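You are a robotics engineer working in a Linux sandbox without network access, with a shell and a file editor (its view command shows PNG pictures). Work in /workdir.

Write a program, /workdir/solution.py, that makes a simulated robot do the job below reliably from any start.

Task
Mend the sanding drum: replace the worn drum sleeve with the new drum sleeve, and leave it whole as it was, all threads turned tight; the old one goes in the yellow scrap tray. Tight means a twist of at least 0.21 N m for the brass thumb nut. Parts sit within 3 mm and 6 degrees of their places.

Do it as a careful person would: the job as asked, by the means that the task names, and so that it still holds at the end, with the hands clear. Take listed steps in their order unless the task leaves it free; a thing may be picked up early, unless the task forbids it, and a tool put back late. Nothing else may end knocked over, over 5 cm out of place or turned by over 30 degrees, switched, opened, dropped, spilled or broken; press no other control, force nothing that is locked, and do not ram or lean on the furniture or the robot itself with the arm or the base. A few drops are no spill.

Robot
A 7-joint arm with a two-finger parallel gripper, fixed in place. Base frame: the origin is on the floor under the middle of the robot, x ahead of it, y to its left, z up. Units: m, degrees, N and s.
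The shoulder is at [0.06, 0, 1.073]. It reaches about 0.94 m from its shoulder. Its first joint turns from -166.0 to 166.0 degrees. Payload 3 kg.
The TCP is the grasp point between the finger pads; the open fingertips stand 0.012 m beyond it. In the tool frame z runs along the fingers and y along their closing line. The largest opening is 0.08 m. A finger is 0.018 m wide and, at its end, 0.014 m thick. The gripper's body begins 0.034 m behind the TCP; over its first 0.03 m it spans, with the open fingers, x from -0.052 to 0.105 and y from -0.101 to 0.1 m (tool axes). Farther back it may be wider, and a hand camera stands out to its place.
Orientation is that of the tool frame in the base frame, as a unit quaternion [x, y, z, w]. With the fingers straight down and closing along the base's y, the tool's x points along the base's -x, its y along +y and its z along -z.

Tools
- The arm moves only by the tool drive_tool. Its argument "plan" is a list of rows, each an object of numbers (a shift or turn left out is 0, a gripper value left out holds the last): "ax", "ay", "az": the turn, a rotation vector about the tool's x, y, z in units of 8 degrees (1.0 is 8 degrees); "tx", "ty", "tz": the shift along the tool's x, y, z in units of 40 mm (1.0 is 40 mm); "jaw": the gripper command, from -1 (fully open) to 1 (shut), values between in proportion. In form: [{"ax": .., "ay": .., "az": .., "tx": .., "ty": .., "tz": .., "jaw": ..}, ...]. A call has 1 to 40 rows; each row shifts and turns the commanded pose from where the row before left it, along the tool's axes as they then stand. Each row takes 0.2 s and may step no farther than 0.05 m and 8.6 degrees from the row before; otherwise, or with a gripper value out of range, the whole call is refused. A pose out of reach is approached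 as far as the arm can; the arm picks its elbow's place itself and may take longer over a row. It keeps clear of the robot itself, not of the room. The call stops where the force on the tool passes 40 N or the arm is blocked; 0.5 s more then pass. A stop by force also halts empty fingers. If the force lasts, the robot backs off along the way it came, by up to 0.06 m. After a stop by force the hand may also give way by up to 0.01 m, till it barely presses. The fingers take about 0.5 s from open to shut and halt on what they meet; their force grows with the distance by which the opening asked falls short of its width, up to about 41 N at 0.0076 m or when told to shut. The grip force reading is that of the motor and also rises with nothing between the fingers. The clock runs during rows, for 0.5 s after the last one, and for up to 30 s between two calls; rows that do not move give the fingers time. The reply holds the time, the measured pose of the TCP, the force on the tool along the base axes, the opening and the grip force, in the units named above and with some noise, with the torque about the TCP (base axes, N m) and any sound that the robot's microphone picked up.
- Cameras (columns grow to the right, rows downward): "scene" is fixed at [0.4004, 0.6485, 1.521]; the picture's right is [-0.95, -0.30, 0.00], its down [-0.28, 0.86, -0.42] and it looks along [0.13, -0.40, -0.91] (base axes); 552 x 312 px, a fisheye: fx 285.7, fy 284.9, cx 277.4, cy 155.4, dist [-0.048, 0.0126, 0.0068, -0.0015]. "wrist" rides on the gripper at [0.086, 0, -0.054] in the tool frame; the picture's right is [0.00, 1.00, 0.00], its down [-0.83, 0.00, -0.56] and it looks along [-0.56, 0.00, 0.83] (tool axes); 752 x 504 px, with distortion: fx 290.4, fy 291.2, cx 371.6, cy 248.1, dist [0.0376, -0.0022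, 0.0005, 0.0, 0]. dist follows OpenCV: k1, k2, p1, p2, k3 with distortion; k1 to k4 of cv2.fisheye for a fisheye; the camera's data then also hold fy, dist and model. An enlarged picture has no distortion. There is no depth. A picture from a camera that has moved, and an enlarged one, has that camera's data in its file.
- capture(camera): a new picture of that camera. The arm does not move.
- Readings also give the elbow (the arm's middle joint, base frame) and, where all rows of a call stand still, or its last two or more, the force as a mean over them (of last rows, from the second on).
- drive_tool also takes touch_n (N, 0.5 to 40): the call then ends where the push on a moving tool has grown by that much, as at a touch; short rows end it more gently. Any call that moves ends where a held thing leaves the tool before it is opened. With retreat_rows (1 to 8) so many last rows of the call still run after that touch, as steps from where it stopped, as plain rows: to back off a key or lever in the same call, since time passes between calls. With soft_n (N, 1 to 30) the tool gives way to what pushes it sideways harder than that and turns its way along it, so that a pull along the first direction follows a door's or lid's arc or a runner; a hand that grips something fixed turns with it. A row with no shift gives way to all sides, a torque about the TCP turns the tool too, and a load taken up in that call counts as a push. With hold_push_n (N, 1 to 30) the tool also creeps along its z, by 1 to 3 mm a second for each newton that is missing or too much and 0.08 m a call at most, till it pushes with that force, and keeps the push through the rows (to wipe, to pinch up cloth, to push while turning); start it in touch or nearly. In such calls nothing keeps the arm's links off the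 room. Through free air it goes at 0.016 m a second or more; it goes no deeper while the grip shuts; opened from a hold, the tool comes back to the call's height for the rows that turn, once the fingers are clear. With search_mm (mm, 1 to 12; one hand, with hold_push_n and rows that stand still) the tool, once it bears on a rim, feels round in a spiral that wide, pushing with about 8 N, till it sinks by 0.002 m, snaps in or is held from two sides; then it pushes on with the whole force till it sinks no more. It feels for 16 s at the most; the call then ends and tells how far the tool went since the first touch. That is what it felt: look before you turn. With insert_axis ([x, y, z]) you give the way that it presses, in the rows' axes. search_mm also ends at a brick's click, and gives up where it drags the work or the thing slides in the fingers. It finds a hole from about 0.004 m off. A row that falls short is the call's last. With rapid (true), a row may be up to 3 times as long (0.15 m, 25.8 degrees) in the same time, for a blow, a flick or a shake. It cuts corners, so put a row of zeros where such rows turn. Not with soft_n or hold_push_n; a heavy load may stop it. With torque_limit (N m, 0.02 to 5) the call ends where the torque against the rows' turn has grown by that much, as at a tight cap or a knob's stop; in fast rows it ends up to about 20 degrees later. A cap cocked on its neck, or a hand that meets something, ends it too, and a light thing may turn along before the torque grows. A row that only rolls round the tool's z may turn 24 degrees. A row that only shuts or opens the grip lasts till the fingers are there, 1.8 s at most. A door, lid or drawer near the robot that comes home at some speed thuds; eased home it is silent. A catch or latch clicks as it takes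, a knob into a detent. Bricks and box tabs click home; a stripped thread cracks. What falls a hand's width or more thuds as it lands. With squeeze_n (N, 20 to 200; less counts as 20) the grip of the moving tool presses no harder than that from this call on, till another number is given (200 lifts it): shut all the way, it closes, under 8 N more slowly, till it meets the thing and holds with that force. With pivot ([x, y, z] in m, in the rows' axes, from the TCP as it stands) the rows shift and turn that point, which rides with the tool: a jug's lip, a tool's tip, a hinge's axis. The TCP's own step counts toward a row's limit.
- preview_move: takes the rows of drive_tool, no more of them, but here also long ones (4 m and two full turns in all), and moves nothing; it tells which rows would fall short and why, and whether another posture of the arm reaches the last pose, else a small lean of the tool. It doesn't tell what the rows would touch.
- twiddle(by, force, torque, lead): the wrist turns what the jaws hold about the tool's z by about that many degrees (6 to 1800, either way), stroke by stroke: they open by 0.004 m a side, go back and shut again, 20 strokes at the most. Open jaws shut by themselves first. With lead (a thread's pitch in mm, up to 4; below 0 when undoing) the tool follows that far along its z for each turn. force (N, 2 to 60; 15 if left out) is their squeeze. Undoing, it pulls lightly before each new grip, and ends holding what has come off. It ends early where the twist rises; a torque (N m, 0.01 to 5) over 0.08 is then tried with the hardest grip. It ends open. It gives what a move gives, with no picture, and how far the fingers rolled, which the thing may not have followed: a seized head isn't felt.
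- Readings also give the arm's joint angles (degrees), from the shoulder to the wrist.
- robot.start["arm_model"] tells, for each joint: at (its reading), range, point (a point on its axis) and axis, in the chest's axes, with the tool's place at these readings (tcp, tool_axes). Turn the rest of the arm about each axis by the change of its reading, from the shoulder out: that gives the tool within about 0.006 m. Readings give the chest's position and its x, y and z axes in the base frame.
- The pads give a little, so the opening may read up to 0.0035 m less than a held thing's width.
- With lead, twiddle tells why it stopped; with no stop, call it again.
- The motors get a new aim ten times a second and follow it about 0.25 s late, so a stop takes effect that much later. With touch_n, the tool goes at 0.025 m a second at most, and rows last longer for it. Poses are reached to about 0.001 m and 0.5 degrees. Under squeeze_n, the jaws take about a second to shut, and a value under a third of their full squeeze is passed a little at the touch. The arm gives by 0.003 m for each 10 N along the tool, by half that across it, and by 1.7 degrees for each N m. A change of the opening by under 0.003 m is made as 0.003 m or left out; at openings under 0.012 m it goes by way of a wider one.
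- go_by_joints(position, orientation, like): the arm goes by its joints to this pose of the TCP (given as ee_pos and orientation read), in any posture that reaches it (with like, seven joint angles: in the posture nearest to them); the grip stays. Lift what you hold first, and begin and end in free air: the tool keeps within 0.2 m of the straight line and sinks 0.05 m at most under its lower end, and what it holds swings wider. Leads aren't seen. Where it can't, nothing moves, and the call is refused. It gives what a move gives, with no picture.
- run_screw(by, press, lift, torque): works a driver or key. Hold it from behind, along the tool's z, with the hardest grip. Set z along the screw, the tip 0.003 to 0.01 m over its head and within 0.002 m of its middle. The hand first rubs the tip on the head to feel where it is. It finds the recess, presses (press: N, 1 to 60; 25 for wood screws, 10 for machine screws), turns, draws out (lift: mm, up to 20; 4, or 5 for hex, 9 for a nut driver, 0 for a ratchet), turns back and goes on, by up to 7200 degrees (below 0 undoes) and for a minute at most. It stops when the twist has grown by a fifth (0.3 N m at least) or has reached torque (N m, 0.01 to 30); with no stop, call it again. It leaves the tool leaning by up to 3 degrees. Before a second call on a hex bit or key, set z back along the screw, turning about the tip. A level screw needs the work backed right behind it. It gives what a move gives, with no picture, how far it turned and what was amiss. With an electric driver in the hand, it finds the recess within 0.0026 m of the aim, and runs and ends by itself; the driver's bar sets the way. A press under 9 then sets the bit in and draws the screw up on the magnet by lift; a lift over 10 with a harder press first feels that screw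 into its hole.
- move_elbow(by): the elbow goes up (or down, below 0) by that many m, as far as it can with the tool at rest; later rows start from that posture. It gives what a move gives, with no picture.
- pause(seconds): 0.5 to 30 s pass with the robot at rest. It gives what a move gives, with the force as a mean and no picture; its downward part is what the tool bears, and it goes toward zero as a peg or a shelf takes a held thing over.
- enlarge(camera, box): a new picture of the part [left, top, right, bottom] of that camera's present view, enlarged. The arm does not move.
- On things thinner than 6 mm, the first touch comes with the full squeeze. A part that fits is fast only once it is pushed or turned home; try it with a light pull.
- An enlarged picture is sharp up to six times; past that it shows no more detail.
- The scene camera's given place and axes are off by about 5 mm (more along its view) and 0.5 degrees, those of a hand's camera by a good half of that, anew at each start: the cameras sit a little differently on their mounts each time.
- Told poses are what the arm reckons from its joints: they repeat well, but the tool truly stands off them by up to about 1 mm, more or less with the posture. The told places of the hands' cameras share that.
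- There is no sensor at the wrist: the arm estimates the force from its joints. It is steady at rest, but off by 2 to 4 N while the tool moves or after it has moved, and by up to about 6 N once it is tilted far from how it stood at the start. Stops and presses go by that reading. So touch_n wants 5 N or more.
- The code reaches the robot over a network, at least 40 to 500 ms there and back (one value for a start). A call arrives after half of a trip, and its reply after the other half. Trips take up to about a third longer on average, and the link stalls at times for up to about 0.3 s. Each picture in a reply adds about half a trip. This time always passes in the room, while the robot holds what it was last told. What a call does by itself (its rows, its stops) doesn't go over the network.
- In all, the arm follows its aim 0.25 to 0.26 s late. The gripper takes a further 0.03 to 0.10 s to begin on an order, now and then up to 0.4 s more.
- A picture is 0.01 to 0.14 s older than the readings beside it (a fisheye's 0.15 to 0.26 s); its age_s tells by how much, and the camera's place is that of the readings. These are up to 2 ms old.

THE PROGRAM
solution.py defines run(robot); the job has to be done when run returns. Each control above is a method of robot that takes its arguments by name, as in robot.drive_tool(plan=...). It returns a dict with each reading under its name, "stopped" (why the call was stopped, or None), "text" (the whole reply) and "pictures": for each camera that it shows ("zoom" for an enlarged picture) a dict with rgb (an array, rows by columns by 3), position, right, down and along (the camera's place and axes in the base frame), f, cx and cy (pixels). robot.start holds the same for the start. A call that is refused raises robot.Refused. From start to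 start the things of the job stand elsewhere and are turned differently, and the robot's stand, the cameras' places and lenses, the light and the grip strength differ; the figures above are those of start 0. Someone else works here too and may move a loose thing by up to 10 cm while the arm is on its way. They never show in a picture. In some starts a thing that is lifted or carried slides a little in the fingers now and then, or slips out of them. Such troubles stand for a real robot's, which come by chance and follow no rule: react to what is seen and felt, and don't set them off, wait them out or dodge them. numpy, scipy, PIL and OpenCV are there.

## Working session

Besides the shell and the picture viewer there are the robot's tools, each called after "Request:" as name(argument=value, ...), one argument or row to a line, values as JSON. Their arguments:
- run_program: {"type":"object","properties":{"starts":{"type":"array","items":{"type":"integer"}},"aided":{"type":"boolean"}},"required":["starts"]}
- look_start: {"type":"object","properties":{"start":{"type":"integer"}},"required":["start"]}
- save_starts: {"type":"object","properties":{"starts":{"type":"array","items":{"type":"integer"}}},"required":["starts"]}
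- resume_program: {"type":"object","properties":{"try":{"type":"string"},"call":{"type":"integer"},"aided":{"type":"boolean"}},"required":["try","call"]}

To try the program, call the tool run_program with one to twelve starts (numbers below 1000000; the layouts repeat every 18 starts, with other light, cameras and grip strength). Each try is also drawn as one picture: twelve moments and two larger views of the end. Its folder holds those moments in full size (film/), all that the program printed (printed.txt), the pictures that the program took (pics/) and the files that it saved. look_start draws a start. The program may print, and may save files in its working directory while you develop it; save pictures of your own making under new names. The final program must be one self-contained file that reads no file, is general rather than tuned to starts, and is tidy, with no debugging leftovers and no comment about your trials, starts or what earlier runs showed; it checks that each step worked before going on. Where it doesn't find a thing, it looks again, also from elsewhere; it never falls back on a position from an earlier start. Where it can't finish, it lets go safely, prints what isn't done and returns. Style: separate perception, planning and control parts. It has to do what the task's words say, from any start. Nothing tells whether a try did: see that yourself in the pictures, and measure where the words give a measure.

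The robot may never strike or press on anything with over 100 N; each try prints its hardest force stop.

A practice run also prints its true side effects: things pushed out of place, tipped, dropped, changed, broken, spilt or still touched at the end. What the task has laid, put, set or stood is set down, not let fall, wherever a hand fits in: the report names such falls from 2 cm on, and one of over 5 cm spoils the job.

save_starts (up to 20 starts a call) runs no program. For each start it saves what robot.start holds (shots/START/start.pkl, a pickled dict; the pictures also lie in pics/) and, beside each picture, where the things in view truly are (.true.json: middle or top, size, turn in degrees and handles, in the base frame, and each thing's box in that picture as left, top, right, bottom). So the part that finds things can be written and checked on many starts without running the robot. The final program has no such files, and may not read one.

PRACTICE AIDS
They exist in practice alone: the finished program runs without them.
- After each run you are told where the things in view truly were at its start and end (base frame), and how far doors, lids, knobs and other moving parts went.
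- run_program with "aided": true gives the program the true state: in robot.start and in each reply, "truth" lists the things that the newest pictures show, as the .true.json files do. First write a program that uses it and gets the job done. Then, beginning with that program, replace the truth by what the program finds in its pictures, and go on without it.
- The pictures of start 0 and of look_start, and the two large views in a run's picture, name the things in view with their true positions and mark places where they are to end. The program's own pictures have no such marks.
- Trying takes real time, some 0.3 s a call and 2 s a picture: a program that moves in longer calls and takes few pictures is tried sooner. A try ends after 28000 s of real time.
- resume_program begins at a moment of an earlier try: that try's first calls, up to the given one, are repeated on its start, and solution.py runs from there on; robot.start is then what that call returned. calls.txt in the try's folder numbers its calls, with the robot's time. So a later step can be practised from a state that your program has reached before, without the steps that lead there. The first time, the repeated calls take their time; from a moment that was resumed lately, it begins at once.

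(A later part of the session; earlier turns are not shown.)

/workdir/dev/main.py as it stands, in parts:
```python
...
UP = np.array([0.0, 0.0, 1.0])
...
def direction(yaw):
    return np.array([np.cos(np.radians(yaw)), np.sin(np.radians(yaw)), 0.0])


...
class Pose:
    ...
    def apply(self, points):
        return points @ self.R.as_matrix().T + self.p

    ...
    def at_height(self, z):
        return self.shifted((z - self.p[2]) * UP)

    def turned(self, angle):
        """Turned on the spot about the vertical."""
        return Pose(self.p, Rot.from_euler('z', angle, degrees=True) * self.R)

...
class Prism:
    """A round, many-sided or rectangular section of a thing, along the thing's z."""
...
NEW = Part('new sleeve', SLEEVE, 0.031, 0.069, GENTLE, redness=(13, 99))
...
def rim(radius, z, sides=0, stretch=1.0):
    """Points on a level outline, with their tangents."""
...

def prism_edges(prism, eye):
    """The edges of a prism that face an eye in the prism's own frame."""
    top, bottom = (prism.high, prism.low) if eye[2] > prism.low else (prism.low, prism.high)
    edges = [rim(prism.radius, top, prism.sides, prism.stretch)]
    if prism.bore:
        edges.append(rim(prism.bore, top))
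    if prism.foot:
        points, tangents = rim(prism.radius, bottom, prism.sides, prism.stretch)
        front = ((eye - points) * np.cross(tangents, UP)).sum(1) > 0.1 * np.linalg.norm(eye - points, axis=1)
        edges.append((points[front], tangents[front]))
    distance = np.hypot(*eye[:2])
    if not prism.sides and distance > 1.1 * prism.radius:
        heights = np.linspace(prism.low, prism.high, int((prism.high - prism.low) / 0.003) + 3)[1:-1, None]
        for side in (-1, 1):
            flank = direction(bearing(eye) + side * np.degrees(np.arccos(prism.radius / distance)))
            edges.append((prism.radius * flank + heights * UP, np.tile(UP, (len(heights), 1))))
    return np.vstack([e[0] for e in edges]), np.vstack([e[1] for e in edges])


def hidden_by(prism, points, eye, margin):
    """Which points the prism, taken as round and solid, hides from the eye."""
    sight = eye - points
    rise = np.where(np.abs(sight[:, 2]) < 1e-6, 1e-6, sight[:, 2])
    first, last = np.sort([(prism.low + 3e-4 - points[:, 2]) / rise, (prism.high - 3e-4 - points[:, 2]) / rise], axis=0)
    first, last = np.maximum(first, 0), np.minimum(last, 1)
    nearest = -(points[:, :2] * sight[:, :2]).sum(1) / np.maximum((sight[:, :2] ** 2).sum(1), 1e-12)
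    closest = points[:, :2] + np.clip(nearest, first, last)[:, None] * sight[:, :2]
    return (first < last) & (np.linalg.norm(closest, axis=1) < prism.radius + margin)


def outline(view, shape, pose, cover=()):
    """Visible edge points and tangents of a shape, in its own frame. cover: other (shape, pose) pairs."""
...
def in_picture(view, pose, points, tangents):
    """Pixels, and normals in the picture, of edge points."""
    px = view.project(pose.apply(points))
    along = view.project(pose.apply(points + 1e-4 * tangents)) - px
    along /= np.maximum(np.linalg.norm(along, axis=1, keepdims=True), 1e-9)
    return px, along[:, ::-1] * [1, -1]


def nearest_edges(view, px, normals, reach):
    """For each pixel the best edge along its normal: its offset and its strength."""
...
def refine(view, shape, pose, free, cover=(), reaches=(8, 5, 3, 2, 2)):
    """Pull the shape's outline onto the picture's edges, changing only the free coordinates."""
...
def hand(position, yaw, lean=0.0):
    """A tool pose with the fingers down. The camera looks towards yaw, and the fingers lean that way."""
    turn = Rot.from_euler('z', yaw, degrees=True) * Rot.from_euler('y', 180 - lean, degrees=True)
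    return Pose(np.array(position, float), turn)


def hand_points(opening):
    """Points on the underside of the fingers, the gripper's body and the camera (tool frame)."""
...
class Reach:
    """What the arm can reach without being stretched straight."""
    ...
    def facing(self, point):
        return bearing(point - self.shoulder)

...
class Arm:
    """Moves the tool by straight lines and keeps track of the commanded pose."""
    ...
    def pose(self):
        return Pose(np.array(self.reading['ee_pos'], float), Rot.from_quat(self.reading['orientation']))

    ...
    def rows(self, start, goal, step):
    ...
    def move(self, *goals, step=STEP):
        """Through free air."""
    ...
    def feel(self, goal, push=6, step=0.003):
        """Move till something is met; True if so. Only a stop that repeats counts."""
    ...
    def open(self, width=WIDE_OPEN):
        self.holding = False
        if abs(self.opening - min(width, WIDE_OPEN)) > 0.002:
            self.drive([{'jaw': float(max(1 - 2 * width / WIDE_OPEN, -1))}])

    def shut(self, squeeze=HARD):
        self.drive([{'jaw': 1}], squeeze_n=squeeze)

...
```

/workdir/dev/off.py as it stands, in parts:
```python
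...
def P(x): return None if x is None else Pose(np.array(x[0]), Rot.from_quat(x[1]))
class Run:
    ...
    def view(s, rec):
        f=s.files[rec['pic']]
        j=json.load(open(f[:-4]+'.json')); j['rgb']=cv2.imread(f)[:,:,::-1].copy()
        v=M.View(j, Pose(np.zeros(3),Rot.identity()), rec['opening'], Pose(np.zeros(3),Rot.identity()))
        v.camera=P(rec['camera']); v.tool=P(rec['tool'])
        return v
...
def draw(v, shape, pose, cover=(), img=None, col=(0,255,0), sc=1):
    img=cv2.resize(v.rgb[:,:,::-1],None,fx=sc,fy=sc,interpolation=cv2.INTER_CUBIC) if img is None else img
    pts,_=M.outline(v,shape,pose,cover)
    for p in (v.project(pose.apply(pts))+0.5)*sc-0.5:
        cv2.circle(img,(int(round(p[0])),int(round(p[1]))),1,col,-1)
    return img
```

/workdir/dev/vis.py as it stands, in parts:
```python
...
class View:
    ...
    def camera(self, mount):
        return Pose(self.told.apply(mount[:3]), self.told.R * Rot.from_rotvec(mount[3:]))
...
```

```bash
cd /workdir; cp dev/main.py dev/main_v1.py; cat > dev/x1.py <<'EOF'


def run(robot):
    arm = Arm(robot)
    reach = Reach(robot.start)
    p = np.array([0.42, 0.40, 0.86]); f = reach.facing(p)
    arm.move(hand(p + 0.1 * UP, f))
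    arm.shut()
    r = robot.preview_move(plan=arm.rows(arm.aim, hand(p, f, -50), 0.04))
    print({k: v for k, v in r.items() if k != 'pictures'})
    r = robot.preview_move(plan=arm.rows(arm.aim, hand(p + [0.3, 0.3, 0], f, -50), 0.04))
    print({k: v for k, v in r.items() if k != 'pictures'})
    yaw = f + 90
    for lean in (0, 20, 25, 30, 35, 40, 50, 60, 0, -30, -45, -50, -55, -60, -65, -70, -80):
        try:
            arm.move(hand(p, yaw, lean))
            low = min(hand(np.zeros(3), yaw, lean).apply(hand_points(0.0))[:, 2])
            arm.move(hand(np.append(p[:2], 0.74 - low + (0.012 if abs(lean) < 60 else 0.04)), yaw, lean), step=0.02)
            hit = arm.feel(arm.aim.at_height(0.742), push=5, step=0.002)
            print(lean, 'box %.4f' % -low, 'touch', hit, '%.4f' % (arm.pose.p[2] - 0.74), np.round(arm.reading['ft_torque'], 2), np.round(arm.reading['wrist_force'], 1), np.round(arm.reading['joint angles']))
            arm.move(arm.aim.at_height(0.86))
        except Trouble as t:
            print(lean, t)
    arm.move(hand(p + [0, 0, 0.25], -17, 0))
    for yaw, lean in ((70, 70), (70, -70)):
        arm.move(hand([0.45, 0.3, 1.1], -17 + 180, lean))
        robot.capture(camera='scene')
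EOF
cat dev/main.py dev/x1.py > solution.py
```

```text
(no output)
```

Request:
run_program(
  starts=[4],
)

```text
start 4: the program crashed; ended at 182 s after 91 calls; force stops 1, the hardest at 40 N; side effects: none; picture: runs/016_start4/film.png
truly, at the start (base frame, m): new drum sleeve middle [0.752, 0.441, 0.794], turned -44.0 degrees; clamp washer middle [0.534, 0.562, 0.867], turned -45.0 degrees; brass thumb nut middle [0.534, 0.562, 0.88], turned -45.0 degrees; worn drum sleeve middle [0.534, 0.562, 0.825], turned -45.0 degrees; yellow scrap tray top [0.382, 0.714, 0.761], turned -45.0 degrees; sanding drum middle [0.534, 0.562, 0.821], turned -45.0 degrees; sanding drum kit board middle [0.534, 0.562, 0.748], turned -45.0 degrees
truly, at the end (base frame, m): new drum sleeve middle [0.752, 0.441, 0.794], turned -44.0 degrees; clamp washer middle [0.534, 0.562, 0.867], turned -45.0 degrees; brass thumb nut middle [0.534, 0.562, 0.88], turned -45.0 degrees; worn drum sleeve middle [0.534, 0.562, 0.825], turned -45.0 degrees; sanding drum middle [0.534, 0.562, 0.821], turned -45.0 degrees; sanding drum kit board middle [0.534, 0.562, 0.748], turned -45.0 degrees
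0, 11 (row 5: the arm is stretched; short by 0.01 m and 1.0 degrees; no clear posture reaches the last pose from here)'}
0 box 0.0120 touch True 0.0119 [ 0.2  -0.22 -0.2 ] [-0.5 -1.8  2.1] [ 40.  34.   6. 127. -10.  20. -83.]
20 box 0.0144 touch True 0.0143 [ 0.27 -0.08 -0.11] [ 0.5 -3.   1.1] [  24.   36.   21.  125.   19.   24. -115.]
25 box 0.0147 touch True 0.0147 [-0.08 -0.04  0.11] [ 2.  -0.7  2. ] [  20.   37.   23.  124.   24.   28. -121.]
30 box 0.0231 touch True 0.0146 [-0.02 -0.18  0.08] [0.8 0.  1.7] [  16.   38.   26.  123.   28.   30. -126.]
35 box 0.0324 touch True 0.0147 [0.02 0.02 0.06] [ 2.  -1.  -0.2] [  13.   40.   27.  121.   32.   34. -130.]
40 box 0.0414 touch True 0.0225 [-0.11 -0.28 -0.18] [0.4 1.1 2.4] [  11.   40.   29.  120.   35.   38. -133.]
50 box 0.0586 touch True 0.0415 [ 0.03  0.04 -0.23] [ 0.5 -1.4 -0.1] [   6.   42.   31.  118.   39.   48. -138.]
60 box 0.0739 touch True 0.0594 [0.17 0.11 0.12] [ 3.1  0.1 -2.5] [   1.   44.   33.  116.   42.   56. -141.]
0 box 0.0120 touch True 0.0121 [ 0.27 -0.24 -0.05] [-0.2 -2.   2.3] [ 37.  34.  10. 127. -14.  21. -80.]
-30 box 0.0149 touch True 0.0147 [-0.07  0.02 -0.12] [-0.3 -0.7  2.3] [ 54.  35.  -1. 120. -50.  39. -41.]
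-45 box 0.0148 touch True 0.0146 [ 0.18 -0.17  0.07] [ 0.2 -2.1  1.7] [ 59.  39.  -0. 116. -59.  54. -31.]
-50 box 0.0180 touch True 0.0143 [0.29 0.   0.18] [-0.2 -3.2  3.1] [ 60.  41.   0. 114. -61.  60. -29.]
-55 box 0.0231 touch True 0.0161 [0.34 0.08 0.16] [ 1.8 -4.7  2.3] [ 61.  42.   1. 112. -62.  65. -28.]
-60 box 0.0280 touch True 0.0223 [0.09 0.02 0.34] [ 0.1 -3.5  2.1] [ 62.  44.   1. 111. -64.  70. -26.]
-65 box 0.0328 touch True 0.0277 [-0.1   0.14  0.12] [ 1.9 -3.8  0.7] [ 64.  45.   2. 109. -65.  75. -25.]
-70 box 0.0372 touch True 0.0333 [-0.04  0.06  0.35] [-0.9 -2.9  1.8] [ 65.  47.   1. 107. -66.  80. -25.]
-80 box 0.0453 touch True 0.0433 [-0.24 -0.09  0.3 ] [ 0.1 -3.9 -0.5] [ 68.  51.   0. 104. -67.  90. -23.]
Traceback (most recent call last):
  File "solution.py", line 1356, in run
    arm.move(hand([0.45, 0.3, 1.1], -17 + 180, lean))
    ~~~~~~~~^^^^^^^^^^^^^^^^^^^^^^^^^^^^^^^^^^^^^^^^^
  File "solution.py", line 719, in move
    raise Trouble('the arm fell short of its goal')
<run_path>.Trouble: the arm fell short of its goal
```

```bash
cd /workdir; head -c 2500 runs/016_start4/printed.txt; echo; tail -8 runs/016_start4/calls.txt
```

```text
{'stopped': None, 'text': 'every row is in reach', 'every row is in reach': ''}
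{'stopped': None, 'text': 'would fall short: row 5, 6, 7, 8, 9, 10, 11 (row 5: the arm is stretched; short by 0.01 m and 1.0 degrees; no clear posture reaches the last pose from here)', 'would fall short': 'row 5, 6, 7, 8, 9, 10, 11 (row 5: the arm is stretched; short by 0.01 m and 1.0 degrees; no clear posture reaches the last pose from here)'}
0 box 0.0120 touch True 0.0119 [ 0.2  -0.22 -0.2 ] [-0.5 -1.8  2.1] [ 40.  34.   6. 127. -10.  20. -83.]
20 box 0.0144 touch True 0.0143 [ 0.27 -0.08 -0.11] [ 0.5 -3.   1.1] [  24.   36.   21.  125.   19.   24. -115.]
25 box 0.0147 touch True 0.0147 [-0.08 -0.04  0.11] [ 2.  -0.7  2. ] [  20.   37.   23.  124.   24.   28. -121.]
30 box 0.0231 touch True 0.0146 [-0.02 -0.18  0.08] [0.8 0.  1.7] [  16.   38.   26.  123.   28.   30. -126.]
35 box 0.0324 touch True 0.0147 [0.02 0.02 0.06] [ 2.  -1.  -0.2] [  13.   40.   27.  121.   32.   34. -130.]
40 box 0.0414 touch True 0.0225 [-0.11 -0.28 -0.18] [0.4 1.1 2.4] [  11.   40.   29.  120.   35.   38. -133.]
50 box 0.0586 touch True 0.0415 [ 0.03  0.04 -0.23] [ 0.5 -1.4 -0.1] [   6.   42.   31.  118.   39.   48. -138.]
60 box 0.0739 touch True 0.0594 [0.17 0.11 0.12] [ 3.1  0.1 -2.5] [   1.   44.   33.  116.   42.   56. -141.]
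0 box 0.0120 touch True 0.0121 [ 0.27 -0.24 -0.05] [-0.2 -2.   2.3] [ 37.  34.  10. 127. -14.  21. -80.]
-30 box 0.0149 touch True 0.0147 [-0.07  0.02 -0.12] [-0.3 -0.7  2.3] [ 54.  35.  -1. 120. -50.  39. -41.]
-45 box 0.0148 touch True 0.0146 [ 0.18 -0.17  0.07] [ 0.2 -2.1  1.7] [ 59.  39.  -0. 116. -59.  54. -31.]
-50 box 0.0180 touch True 0.0143 [0.29 0.   0.18] [-0.2 -3.2  3.1] [ 60.  41.   0. 114. -61.  60. -29.]
-55 box 0.0231 touch True 0.0161 [0.34 0.08 0.16] [ 1.8 -4.7  2.3] [ 61.  42.   1. 112. -62.  65. -28.]
-60 box 0.0280 touch True 0.0223 [0.09 0.02 0.34] [ 0.1 -3.5  2.1] [ 62.  44.   1. 111. -64.  70. -26.]
-65 box 0.0328 touch True 0.0277 [-0.1   0.14  0.12] [ 1.9 -3.8  0.7] [ 64.  45.   2. 109. -65.  75. -25.]
-70 box 0.0372 touch True 0.0333 [-0.04  0.06  0.35] [-0.9 -2.9  1.8] [ 65.  47.   1. 107. -66.  80. -25.]
-80 box 0.0453 touch True 0.0433 [-0.24 -0.09  0.3 ] [ 0.1 -3.9 -0.5] [ 68.  51.   0. 104. -67.  90. -23.]
Traceback (most recent call last):
84 161.7 s drive_tool
85 163.0 s drive_tool
86 164.2 s drive_tool
87 169.6 s drive_tool
88 171.0 s drive_tool
89 172.2 s drive_tool
90 177.3 s drive_tool
91 181.8 s drive_tool
```

View /workdir/runs/016_start4/film.png

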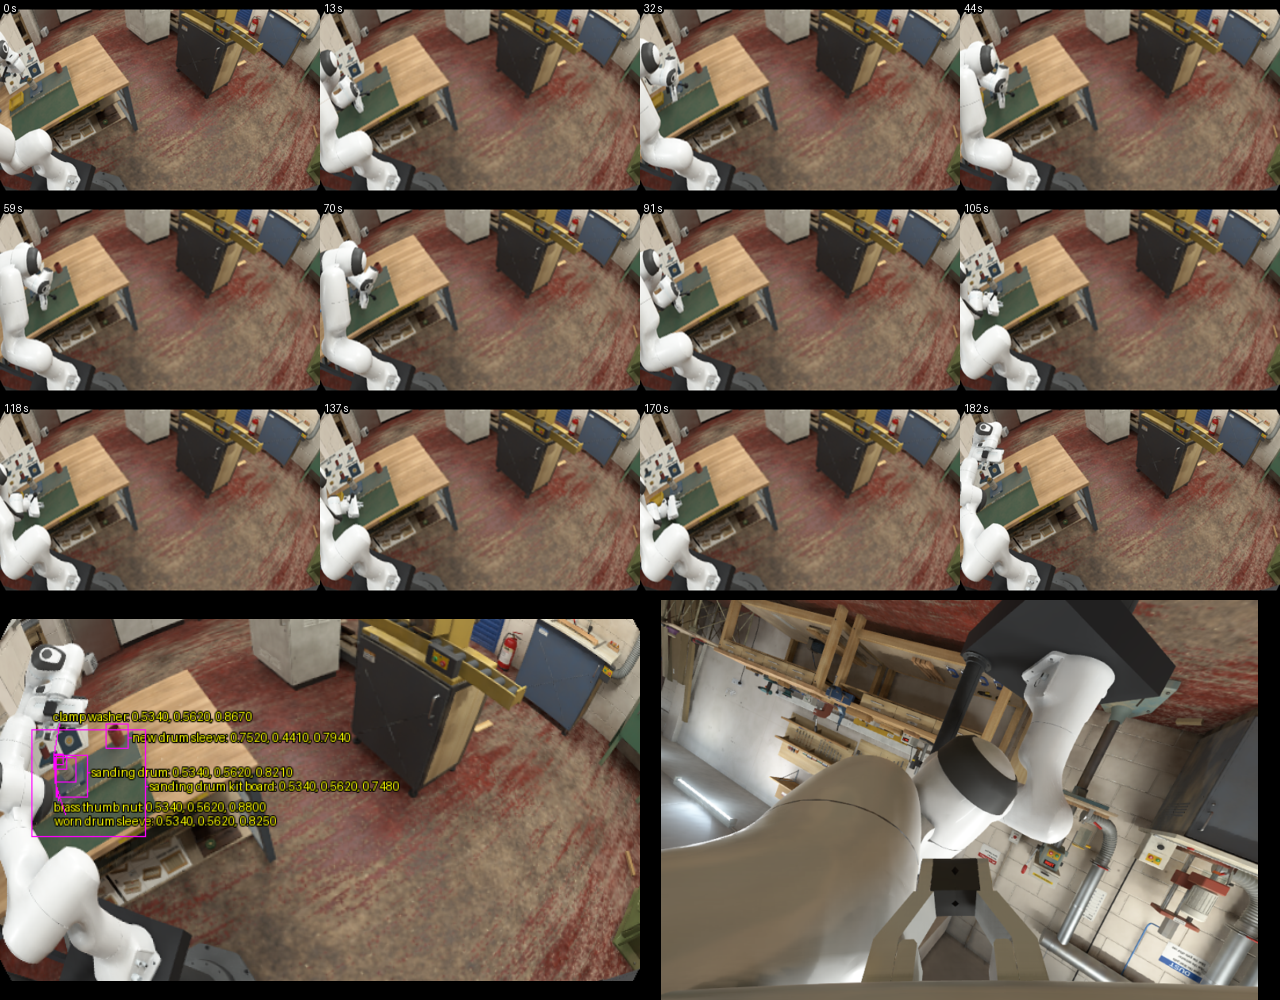

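```bash
cd /workdir; for s in 0 3 6; do echo "== $s"; awk '/> fit_on new sleeve/{f=1} f&&/> lower_on/{g=1} g{print} g&&/> seated/{exit}' runs/015_start$s/log.txt | grep -v "^\[.*\] [<>] " | cut -c1-190 | tail -14; done; echo; awk '/> start_nut/{f=1} f&&/> lower_on/{g=1} g{print; n++} n>34{exit}' runs/015_start2/log.txt | grep -v "^\[.*\] [>] " | cut -c1-190; grep -n -B8 "does not sit well" runs/015_start2/log.txt | head -24 | cut -c1-190
```

```text
== 0
[ 165   273.6]   drive n=15   -> [0.5354 0.5598 0.9854] yaw 49.5 lean 0.3 F[0.0 -0.9 0.2] Tz -0.06 w 0.0518 g 20 j7 6  
[ 166   273.6]   enlarge pic#37 [270, 71, 488, 438]
[ 166   273.6]     fit SLEEVE [0.5372 0.5603 0.9118] yaw 13.9 tilt 0.5 q 0.83 err_mm [0.9 -0.8 -0.2] true yaw 178.0 tilt 0 (0.1s)
[ 166   273.6]     fit DRUM [0.5335 0.5593 0.7572] yaw 45.1 tilt 0.0 q 0.87 err_mm [-0.5 -1.7 0.7] true yaw -45.0 tilt 0 (0.1s)
[ 167   276.1]   drive n=5   -> [0.5313 0.5586 0.9426] yaw 49.5 lean 0.4 F[-0.7 -0.8 0.6] Tz -0.03 w 0.0518 g 20 j7 7  
[ 168   276.1]   enlarge pic#38 [253, 181, 498, 435]
[ 168   276.1]     fit SLEEVE [0.5330 0.5593 0.8688] yaw 13.9 tilt 0.2 q 0.85 err_mm [0.9 0.2 -0.2] true yaw 178.0 tilt 0 (0.1s)
[ 169   277.7]   drive n=1   -> [0.5315 0.5585 0.9392] yaw 49.4 lean 0.8 F[-0.5 -1.4 0.6] Tz -0.19 w 0.0518 g 19 j7 7  
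[ 170   284.1]   drive n=28 {'touch_n': 14}  -> [0.5324 0.5595 0.8616] yaw 49.5 lean 0.6 F[3.3 3.3 6.8] Tz -0.06 w 0.0527 g 23 j7 8  
[ 171   284.1]   enlarge pic#39 [253, 181, 498, 436]
[ 171   284.1]     fit SLEEVE [0.5338 0.5602 0.7888] yaw 13.9 tilt 0.9 q 0.88 err_mm [0.4 -1.2 0.8] true yaw 178.0 tilt 1 (0.1s)
[ 172   286.3]   drive n=1  jaw=-0.85 -> [0.5323 0.5595 0.8614] yaw 49.5 lean 0.6 F[-0.5 -0.7 0.8] Tz 0.00 w 0.0738 g 0 j7 8  
[ 173   288.1]   drive n=5   -> [0.5308 0.5574 0.9178] yaw 49.5 lean 0.6 F[-0.4 0.3 -0.7] Tz -0.02 w 0.0738 g 0 j7 7  
== 3
[ 175   292.2]   drive n=14   -> [0.5027 0.5250 0.9862] yaw 49.8 lean 0.4 F[1.3 -0.8 -0.1] Tz 0.03 w 0.0528 g 19 j7 6  
[ 176   292.2]   enlarge pic#41 [260, 63, 488, 433]
[ 176   292.2]     fit SLEEVE [0.5055 0.5268 0.9164] yaw -49.7 tilt 0.3 q 0.86 err_mm [2.4 0.6 0.4] true yaw 36.0 tilt 0 (0.1s)
[ 176   292.2]     fit DRUM [0.4997 0.5239 0.7582] yaw 45.3 tilt 0.0 q 0.85 err_mm [0.7 -1.1 1.7] true yaw -45.0 tilt 0 (0.1s)
[ 177   294.4]   drive n=5   -> [0.4979 0.5215 0.9393] yaw 49.7 lean 0.6 F[0.4 -0.6 0.1] Tz 0.12 w 0.0528 g 19 j7 7  
[ 178   294.4]   enlarge pic#42 [241, 176, 504, 444]
[ 178   294.4]     fit SLEEVE [0.5001 0.5229 0.8700] yaw -49.7 tilt 0.4 q 0.86 err_mm [2.3 0.9 1.0] true yaw 36.0 tilt 1 (0.1s)
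[ 179   295.7]   drive n=1   -> [0.4980 0.5212 0.9366] yaw 49.7 lean 0.6 F[0.3 0.3 0.0] Tz 0.14 w 0.0528 g 19 j7 7  
[ 180   296.7]   drive n=1   -> [0.4971 0.5216 0.9359] yaw 49.7 lean 0.7 F[0.0 0.6 -0.4] Tz 0.16 w 0.0528 g 19 j7 7  
[ 181   302.9]   drive n=28 {'touch_n': 14}  -> [0.4986 0.5234 0.8577] yaw 50.1 lean 0.2 F[4.7 8.4 2.6] Tz 0.14 w 0.0539 g 22 j7 8  
[ 182   302.9]   enlarge pic#43 [241, 176, 504, 444]
[ 182   302.9]     fit SLEEVE [0.5011 0.5250 0.7901] yaw -49.3 tilt 0.7 q 0.96 err_mm [1.9 -0.4 2.1] true yaw 36.0 tilt 1 (0.1s)
[ 183   304.6]   drive n=1  jaw=-0.85 -> [0.4987 0.5233 0.8575] yaw 50.2 lean 0.3 F[0.2 1.2 -0.7] Tz 0.13 w 0.0739 g 0 j7 8  
[ 184   306.3]   drive n=5   -> [0.4971 0.5209 0.9189] yaw 50.2 lean 0.3 F[0.2 0.5 -0.1] Tz 0.08 w 0.0739 g 0 j7 7  
== 6
[ 153   256.2]   drive n=18   -> [0.3925 0.5637 0.9852] yaw 59.7 lean 0.4 F[2.2 -1.3 -1.1] Tz 0.05 w 0.0529 g 18 j7 -24  
[ 154   256.2]   enlarge pic#34 [273, 57, 496, 438]
[ 154   256.2]     fit SLEEVE [0.3938 0.5658 0.9150] yaw 22.1 tilt 0.5 q 0.81 err_mm [0.6 1.5 0.0] true yaw -109.0 tilt 0 (0.1s)
[ 154   256.2]     fit DRUM [0.3918 0.5644 0.7569] yaw 44.6 tilt 0.0 q 0.82 err_mm [-1.2 0.4 0.4] true yaw -45.0 tilt 0 (0.1s)
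[ 155   258.6]   drive n=5   -> [0.3920 0.5631 0.9391] yaw 59.6 lean 0.1 F[0.1 -1.1 -0.2] Tz 0.11 w 0.0529 g 18 j7 -26  
[ 156   258.6]   enlarge pic#35 [255, 176, 517, 444]
[ 156   258.6]     fit SLEEVE [0.3925 0.5651 0.8688] yaw 22.1 tilt 0.1 q 0.87 err_mm [0.5 2.1 -0.2] true yaw -109.0 tilt 0 (0.1s)
[ 157   260.1]   drive n=1   -> [0.3920 0.5631 0.9359] yaw 59.6 lean 0.1 F[0.8 -1.0 0.2] Tz 0.20 w 0.0529 g 18 j7 -26  
[ 158   266.5]   drive n=28 {'touch_n': 14}  -> [0.3927 0.5634 0.8585] yaw 59.6 lean 0.0 F[0.1 -0.7 8.9] Tz 0.12 w 0.0539 g 21 j7 -28  
[ 159   266.5]   enlarge pic#36 [255, 177, 517, 444]
[ 159   266.5]     fit SLEEVE [0.3927 0.5648 0.7894] yaw 22.0 tilt 0.5 q 0.94 err_mm [-0.4 0.5 1.4] true yaw -109.0 tilt 0 (0.1s)
[ 160   268.6]   drive n=1  jaw=-0.85 -> [0.3927 0.5633 0.8584] yaw 59.6 lean 0.3 F[-1.1 -2.3 0.3] Tz 0.14 w 0.0740 g 0 j7 -28  
[ 161   270.4]   drive n=5   -> [0.3914 0.5621 0.9190] yaw 59.6 lean 0.3 F[-0.4 -0.3 -1.3] Tz -0.20 w 0.0740 g 0 j7 -26  

[ 205   290.5]   drive n=24   -> [0.3916 0.6355 0.9326] yaw -172.7 lean 0.4 F[-0.3 -0.4 -2.4] Tz 0.04 w 0.0317 g 43 j7 -110  
[ 206   290.5]   enlarge pic#46 [253, 39, 480, 415]
[ 206   290.5]     fit NUT [0.3896 0.6350 0.9172] yaw 47.5 tilt 0.5 q 0.80 err_mm [-2.3 0.1 0.2] true yaw -50.0 tilt 1 (0.1s)
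[ 206   290.5]     fit NUT [0.3896 0.6350 0.9172] yaw 47.5 tilt 0.5 q 0.80 err_mm [-2.3 0.1 0.2] true yaw -50.0 tilt 1 (0.1s)
[ 206   290.5]     fit NUT [0.3896 0.6350 0.9172] yaw 47.5 tilt 0.5 q 0.80 err_mm [-2.3 0.1 0.2] true yaw -50.0 tilt 1 (0.1s)
[ 206   290.5]     fit NUT None q 0.00 (0.1s)
[ 206   290.5]     fit NUT [0.3896 0.6350 0.9172] yaw 47.5 tilt 0.5 q 0.80 err_mm [-2.3 0.1 0.2] true yaw -50.0 tilt 1 (0.1s)
[ 206   290.5]     fit NUT None q 0.00 (0.1s)
[ 206   290.5]     fit NUT None q 0.00 (0.1s)
[ 206   290.5]     fit DRUM [0.3910 0.6355 0.7574] yaw 44.7 tilt 0.0 q 0.75 err_mm [-1.0 1.5 0.9] true yaw -45.0 tilt 0 (0.1s)
[ 207   292.6]   drive n=3   -> [0.3907 0.6357 0.9084] yaw -172.8 lean 0.0 F[1.9 0.7 -0.4] Tz 0.13 w 0.0317 g 44 j7 -109  
[ 208   292.6]   enlarge pic#47 [260, 271, 475, 426]
[ 208   292.6]     fit NUT [0.3881 0.6356 0.8926] yaw 47.4 tilt 0.3 q 0.77 err_mm [-2.9 0.6 -0.4] true yaw -50.0 tilt 0 (0.2s)
[ 208   292.6]     fit NUT None q 0.00 (0.3s)
[ 208   292.6]     fit NUT None q 0.00 (0.3s)
[ 208   292.6]     fit NUT None q 0.00 (0.3s)
[ 208   292.6]     fit NUT None q 0.00 (0.3s)
[ 208   292.6]     fit NUT None q 0.00 (0.3s)
[ 208   292.6]     fit NUT None q 0.00 (0.3s)
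[ 209   295.4]   drive n=1   -> [0.3910 0.6368 0.9050] yaw -172.7 lean 0.7 F[2.0 0.5 -0.3] Tz 0.13 w 0.0317 g 43 j7 -109  
[ 210   296.2]   drive n=1   -> [0.3919 0.6359 0.9052] yaw -172.7 lean 0.4 F[2.1 -0.2 -0.5] Tz 0.13 w 0.0312 g 43 j7 -109  
[ 211   297.6]   drive n=4 {'touch_n': 6}  -> [0.3923 0.6356 0.9003] yaw -172.7 lean 0.4 F[2.1 -0.5 0.3] Tz 0.04 w 0.0312 g 43 j7 -109 STOP row 4: the force on the tool changed by as much a 
[ 212   298.8]   drive n=3 {'touch_n': 6}  -> [0.3922 0.6354 0.8998] yaw -172.4 lean 0.5 F[2.3 0.4 -0.6] Tz 0.08 w 0.0312 g 42 j7 -109 STOP row 3: the force on the tool changed by as much a 
[ 213   298.8]   enlarge pic#48 [260, 271, 475, 426]
[ 213   298.8]     fit NUT [0.3894 0.6350 0.8843] yaw 47.7 tilt 0.6 q 0.73 err_mm [-2.6 0.0 -0.7] true yaw -54.0 tilt 1 (0.2s)
[ 213   298.8]     fit NUT None q 0.00 (0.3s)
[ 213   298.8]     fit NUT None q 0.00 (0.3s)
[ 213   298.8]     fit NUT None q 0.00 (0.3s)
[ 213   298.8]     fit NUT None q 0.00 (0.3s)
[ 213   298.8]     fit NUT None q 0.00 (0.3s)
[ 213   298.8]     fit NUT None q 0.00 (0.3s)
433-[ 223   310.2]   enlarge pic#51 [260, 272, 475, 427]
434-[ 223   310.2]     fit NUT None q 0.00 (0.2s)
435-[ 223   310.2]     fit NUT None q 0.00 (0.2s)
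436-[ 223   310.2]     fit NUT None q 0.00 (0.2s)
437-[ 223   310.2]     fit NUT None q 0.00 (0.2s)
438-[ 223   310.2]     fit NUT None q 0.00 (0.2s)
439-[ 223   310.2]     fit NUT None q 0.00 (0.2s)
440-[ 223   310.2]     fit NUT None q 0.00 (0.2s)
441:[ 223   310.2] < check_grasp raised Trouble: the nut does not sit well in the fingers
442:[ 223   310.2] < lower_on raised Trouble: the nut does not sit well in the fingers
443:[ 223   310.2] < start_nut raised Trouble: the nut does not sit well in the fingers
```

```bash
cd /workdir; cat > dev/t_sl.py <<'EOF'
import sys; sys.path.insert(0,'/workdir/dev')
from off import *
from main import Prism
np.set_printoptions(precision=2, suppress=True, linewidth=160)
for s in (0,3,6,8):
    r=Run(f'runs/015_start{s}')
    for rec in r.fits:
        if rec['tag']!='SLEEVE' or rec['result'] is None or rec['q']<0.7 or rec['pic']>45: continue
        t=rec['truth'].get(rec['name']); v=r.view(rec); p=P(rec['result'])
        if v.f[0]<400: continue
        e=(p.apply(0.037*UP)-np.array(t['centre']))*1000; y=v.tool.yaw
        print(s,rec['pic'],rec['name'][:4],'held' if v.opening<0.06 else 'free', np.array([e@M.direction(y),e@M.direction(y+90),e[2]]),'q %.2f tilt %.1f'%(rec['q'],p.tilt), 'dist %.3f'%np.linalg.norm(p.apply(0.037*UP)-v.camera.p))
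        if s==3 and rec['pic']==42: cv2.imwrite('work/sl.png',draw(v,M.NEW.shape,p,sc=1.5))
EOF
python3 dev/t_sl.py
```

```text
0 29 worn free [-1.19 -0.19  0.89] q 0.94 tilt 0.0 dist 0.158
0 31 worn held [-1.08 -0.86 -0.1 ] q 0.96 tilt 0.5 dist 0.123
0 32 worn held [-1.3  -0.74  0.33] q 0.95 tilt 0.0 dist 0.123
0 33 worn free [-0.9  -0.75  0.67] q 0.99 tilt 0.0 dist 0.150
0 36 new  free [-0.83 -0.87  0.64] q 0.99 tilt 0.0 dist 0.157
0 37 new  held [-0.01 -1.17 -0.22] q 0.83 tilt 0.5 dist 0.129
0 38 new  held [ 0.75 -0.58 -0.24] q 0.85 tilt 0.2 dist 0.129
0 39 new  held [-0.69 -1.1   0.82] q 0.88 tilt 0.9 dist 0.128
0 40 new  free [-1.23 -0.52  0.73] q 0.99 tilt 0.1 dist 0.185
3 35 worn free [ 0.41 -1.6   1.84] q 0.92 tilt 0.0 dist 0.160
3 37 worn held [-0.3  -1.82  1.37] q 0.91 tilt 0.3 dist 0.121
3 38 worn held [-0.32 -1.66  2.25] q 0.97 tilt 0.5 dist 0.121
3 39 worn free [-0.36 -1.61  1.95] q 0.98 tilt 0.4 dist 0.150
3 40 new  free [-0.76 -1.22  1.69] q 0.96 tilt 0.0 dist 0.152
3 41 new  held [ 2.01 -1.47  0.37] q 0.86 tilt 0.3 dist 0.123
3 42 new  held [ 2.17 -1.23  0.98] q 0.86 tilt 0.4 dist 0.123
3 43 new  held [ 0.92 -1.73  2.09] q 0.96 tilt 0.7 dist 0.121
3 44 new  free [ 0.08 -0.89  1.89] q 0.99 tilt 0.2 dist 0.182
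6 28 worn free [0.24 1.09 1.28] q 0.92 tilt 0.0 dist 0.160
6 30 worn held [0.86 0.05 1.44] q 0.92 tilt 0.2 dist 0.121
6 31 worn held [0.38 0.2  0.82] q 0.95 tilt 0.2 dist 0.121
6 32 worn free [ 0.39 -0.09  1.26] q 0.97 tilt 0.2 dist 0.149
6 33 new  free [-0.09  0.22  1.19] q 0.96 tilt 0.0 dist 0.152
6 35 new  held [ 2.02  0.61 -0.17] q 0.87 tilt 0.1 dist 0.123
6 36 new  held [0.25 0.57 1.39] q 0.94 tilt 0.5 dist 0.122
6 37 new  free [-0.34  0.75  1.16] q 0.99 tilt 0.3 dist 0.182
8 28 worn free [-1.05 -1.28  0.89] q 0.92 tilt 0.0 dist 0.165
8 30 worn held [-0.82 -0.33  1.06] q 0.92 tilt 0.4 dist 0.128
8 31 worn held [-0.73 -0.6   1.02] q 0.95 tilt 0.4 dist 0.128
8 32 worn free [-1.86 -0.58  1.12] q 0.90 tilt 0.1 dist 0.157
8 33 new  free [-1.58 -0.31  0.91] q 0.97 tilt 0.0 dist 0.160
8 34 new  held [-0.02 -0.7  -0.13] q 0.87 tilt 0.4 dist 0.130
8 35 new  held [-0.34 -0.82  0.24] q 0.87 tilt 0.1 dist 0.130
8 36 new  held [-0.71 -1.13  0.67] q 0.93 tilt 0.3 dist 0.129
8 37 new  free [-0.81 -1.41  0.96] q 0.99 tilt 0.2 dist 0.188
```

View /workdir/work/sl.png

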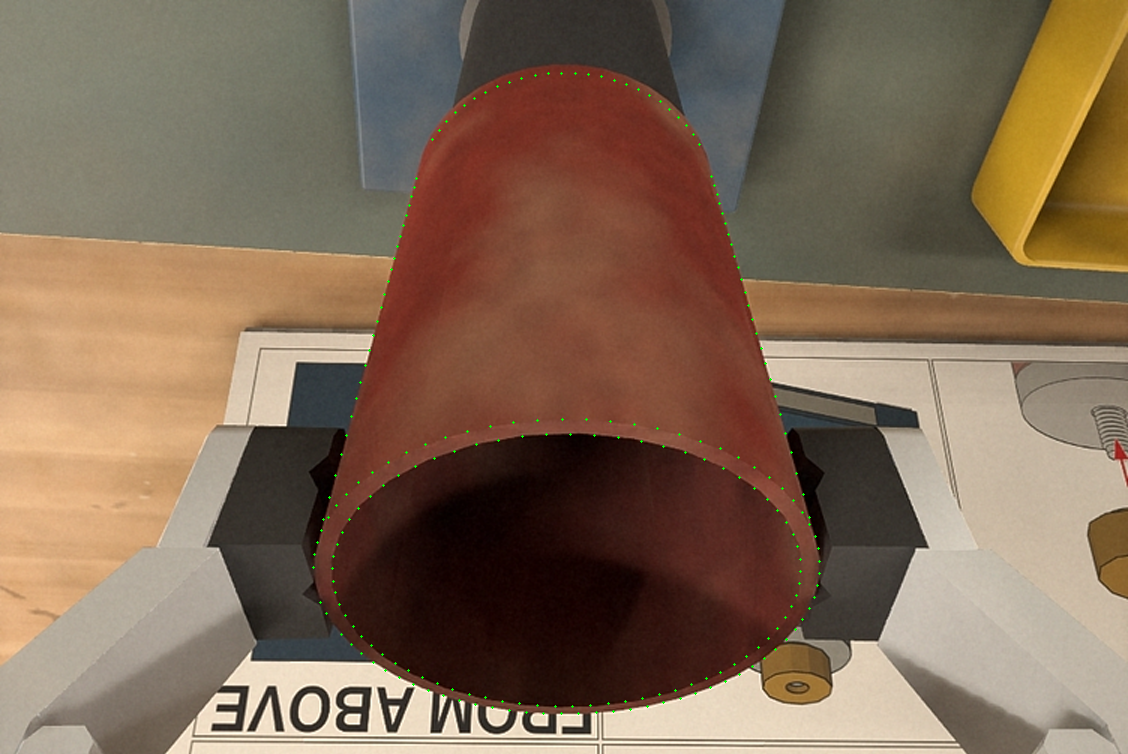

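```bash
cd /workdir; python3 - <<'EOF'
import re
s=open('dev/main.py').read()
old=s[s.index('def prism_edges(prism, eye):'):s.index('def hidden_by(')]
new='''def prism_edges(prism, eye):
    """The edges of a prism that face an eye in the prism's own frame."""
    edges = []
    for z, faces_eye, shown in ((prism.high, eye[2] > prism.high, True), (prism.low, eye[2] < prism.low, prism.foot)):
        points, tangents = rim(prism.radius, z, prism.sides, prism.stretch)
        front = ((eye - points) * np.cross(tangents, UP)).sum(1) > 0.1 * np.linalg.norm(eye - points, axis=1)
        if faces_eye and prism.bore:
            edges.append(rim(prism.bore, z, 0, prism.stretch))
        if shown:
            edges.append((points[front | faces_eye], tangents[front | faces_eye]))
    if prism.sides != 4 and np.hypot(*eye[:2]) > 1.2 * prism.radius:
        count = prism.sides or 120
        angles = (np.arange(count) + 0.5) * 2 * np.pi / count
        corners = np.column_stack([np.cos(angles) * prism.stretch, np.sin(angles), 0 * angles])
        corners *= prism.radius / np.cos(np.pi / count)
        aside = np.cross(eye, corners)[:, 2] / ((eye - corners)[:, :2] @ eye[:2])
        heights = np.linspace(prism.low, prism.high, int((prism.high - prism.low) / 0.003) + 3)[1:-1, None]
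        for flank in corners[[aside.argmin(), aside.argmax()]]:
            edges.append((flank + heights * UP, np.tile(UP, (len(heights), 1))))
    return np.vstack([e[0] for e in edges]), np.vstack([e[1] for e in edges])


'''
open('dev/main.py','w').write(s.replace(old,new))
EOF
cat > dev/t_sl.py <<'EOF'
import sys; sys.path.insert(0,'/workdir/dev')
from off import *
from main import Prism
np.set_printoptions(precision=2, suppress=True, linewidth=160)
for s in (0,2,3,4,6,8,12):
    r=Run(f'runs/015_start{s}')
    for rec in r.fits:
        if rec['tag']!='SLEEVE' or rec['result'] is None or rec['q']<0.7 or rec['pic']>45: continue
        t=rec['truth'].get(rec['name']); v=r.view(rec); p=P(rec['result'])
        if v.f[0]<400 or v.opening>0.06: continue
        p=p.turned(v.tool.yaw-p.yaw); out=[]
        for d in (0,0.0002,0.0004,0.0006,0.0008,0.001):
            sh=(Prism(0.0271-d,0,0.074,bore=0.0251-d,stretch=(0.0271+d)/(0.0271-d)),)
            q=M.refine(v,sh,p,M.SHIFT+M.TILT)
            pts,tg=M.outline(v,sh,q); px,n=M.in_picture(v,q,pts,tg); off,st=M.nearest_edges(v,px,n,4)
            e=(q.apply(0.037*UP)-np.array(t['centre']))*1000
            out.append('%.2f/%.1f'%(np.mean(np.minimum(np.abs(off[st>1]),2)), e@M.direction(v.tool.yaw)))
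        print(s,rec['pic'],rec['name'][:4],'w %.4f'%v.opening,' '.join(out))
EOF
python3 dev/t_sl.py
```

```text
0 31 worn w 0.0539 0.41/-1.1 0.66/-1.7 0.67/-2.5 0.77/-3.3 0.85/-4.1 0.92/-4.4
0 32 worn w 0.0539 0.41/-1.3 0.63/-2.0 0.57/-2.7 0.65/-3.4 0.76/-4.1 0.84/-4.8
0 37 new  w 0.0518 0.58/0.0 0.47/-0.5 0.53/-0.6 0.67/-1.2 0.85/-1.8 0.97/-2.4
0 38 new  w 0.0518 0.62/0.8 0.57/-0.0 0.61/-0.1 0.86/-0.8 0.86/-1.5 0.91/-2.1
0 39 new  w 0.0527 0.47/-0.7 0.66/-1.4 0.78/-1.7 0.94/-2.2 0.90/-3.0 0.92/-0.2
2 29 worn w 0.0530 0.43/-0.4 0.66/-1.0 0.63/-1.6 0.67/-2.1 0.71/-2.7 0.78/-3.3
2 30 worn w 0.0530 0.40/-0.0 0.61/-0.7 0.57/-1.3 0.61/-1.9 0.67/-2.4 0.74/-3.0
2 34 new  w 0.0525 0.62/0.5 0.50/-0.1 0.57/-0.3 0.77/-0.7 0.95/-1.3 0.95/-1.8
2 35 new  w 0.0536 0.49/-0.0 0.74/-0.5 0.78/-0.9 0.96/-1.3 1.00/-1.5 0.93/0.2
3 37 worn w 0.0538 0.43/-0.3 0.72/-0.8 0.76/-1.5 0.93/-1.8 0.98/-2.3 1.02/-2.7
3 38 worn w 0.0538 0.41/-0.3 0.71/-0.9 0.89/-1.3 0.88/-1.8 0.89/-3.0 1.01/-2.8
3 41 new  w 0.0528 0.52/2.0 0.43/1.2 0.38/1.0 0.64/0.7 0.82/0.2 0.98/-0.4
3 42 new  w 0.0528 0.56/2.2 0.62/1.6 0.49/1.1 0.78/0.8 0.84/-0.2 0.79/2.1
3 43 new  w 0.0539 0.72/1.6 0.86/1.7 0.96/1.8 0.82/2.1 0.88/1.2 0.91/1.1
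4 30 worn w 0.0538 0.42/-0.1 0.67/-0.8 0.70/-1.4 0.75/-2.0 0.80/-2.6 0.89/-3.2
4 31 worn w 0.0538 0.41/-0.7 0.65/-1.4 0.61/-2.1 0.66/-2.8 0.76/-3.5 0.86/-4.1
4 35 new  w 0.0519 0.64/0.3 0.58/-0.6 0.62/-0.8 0.79/-1.6 0.74/-2.3 0.77/-3.0
4 36 new  w 0.0528 0.53/-1.3 0.83/-1.9 0.73/-2.6 0.75/-3.3 1.08/-2.4 0.86/-1.3
6 30 worn w 0.0528 0.47/0.9 0.74/0.3 0.77/-0.3 0.88/-0.9 0.91/-1.3 0.89/-1.9
6 31 worn w 0.0528 0.48/0.4 0.69/-0.3 0.68/-0.9 0.74/-1.5 0.83/-2.3 0.87/-3.0
6 35 new  w 0.0529 0.56/2.1 0.52/1.3 0.52/1.2 0.79/0.5 0.98/0.1 0.94/-0.4
6 36 new  w 0.0539 0.49/0.3 0.62/-0.6 0.78/-0.8 0.92/-1.4 0.86/-2.1 0.90/0.1
8 30 worn w 0.0536 0.39/-0.8 0.66/-1.4 0.65/-2.1 0.78/-2.8 0.86/-0.6 0.91/-1.2
8 31 worn w 0.0536 0.38/-0.7 0.65/-1.4 0.63/-2.1 0.70/-2.7 0.91/-0.3 0.82/-1.1
8 34 new  w 0.0526 0.49/0.0 0.34/-0.6 0.43/-0.8 0.65/-1.5 0.91/-2.0 0.95/-2.6
8 35 new  w 0.0526 0.61/-0.3 0.48/-1.0 0.58/-1.2 0.71/-2.1 0.75/-2.8 0.81/-3.4
8 36 new  w 0.0532 0.49/-0.7 0.64/-1.1 0.80/-1.7 0.82/-2.8 0.88/-2.7 0.99/-3.1
12 39 worn w 0.0534 0.51/0.1 0.76/-0.5 0.90/-0.9 0.82/-1.7 0.72/-2.5 0.63/-3.2
12 40 worn w 0.0534 0.57/0.3 0.66/-0.7 0.56/-1.3 0.80/0.5 0.55/-2.6 0.54/-3.2
12 44 new  w 0.0523 0.58/2.0 0.65/1.2 0.54/1.0 0.75/0.7 0.90/0.1 1.03/-0.5
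12 45 new  w 0.0530 0.51/0.3 0.74/-0.1 0.81/-0.8 0.81/-2.0 0.85/-1.9 0.92/-1.9
```

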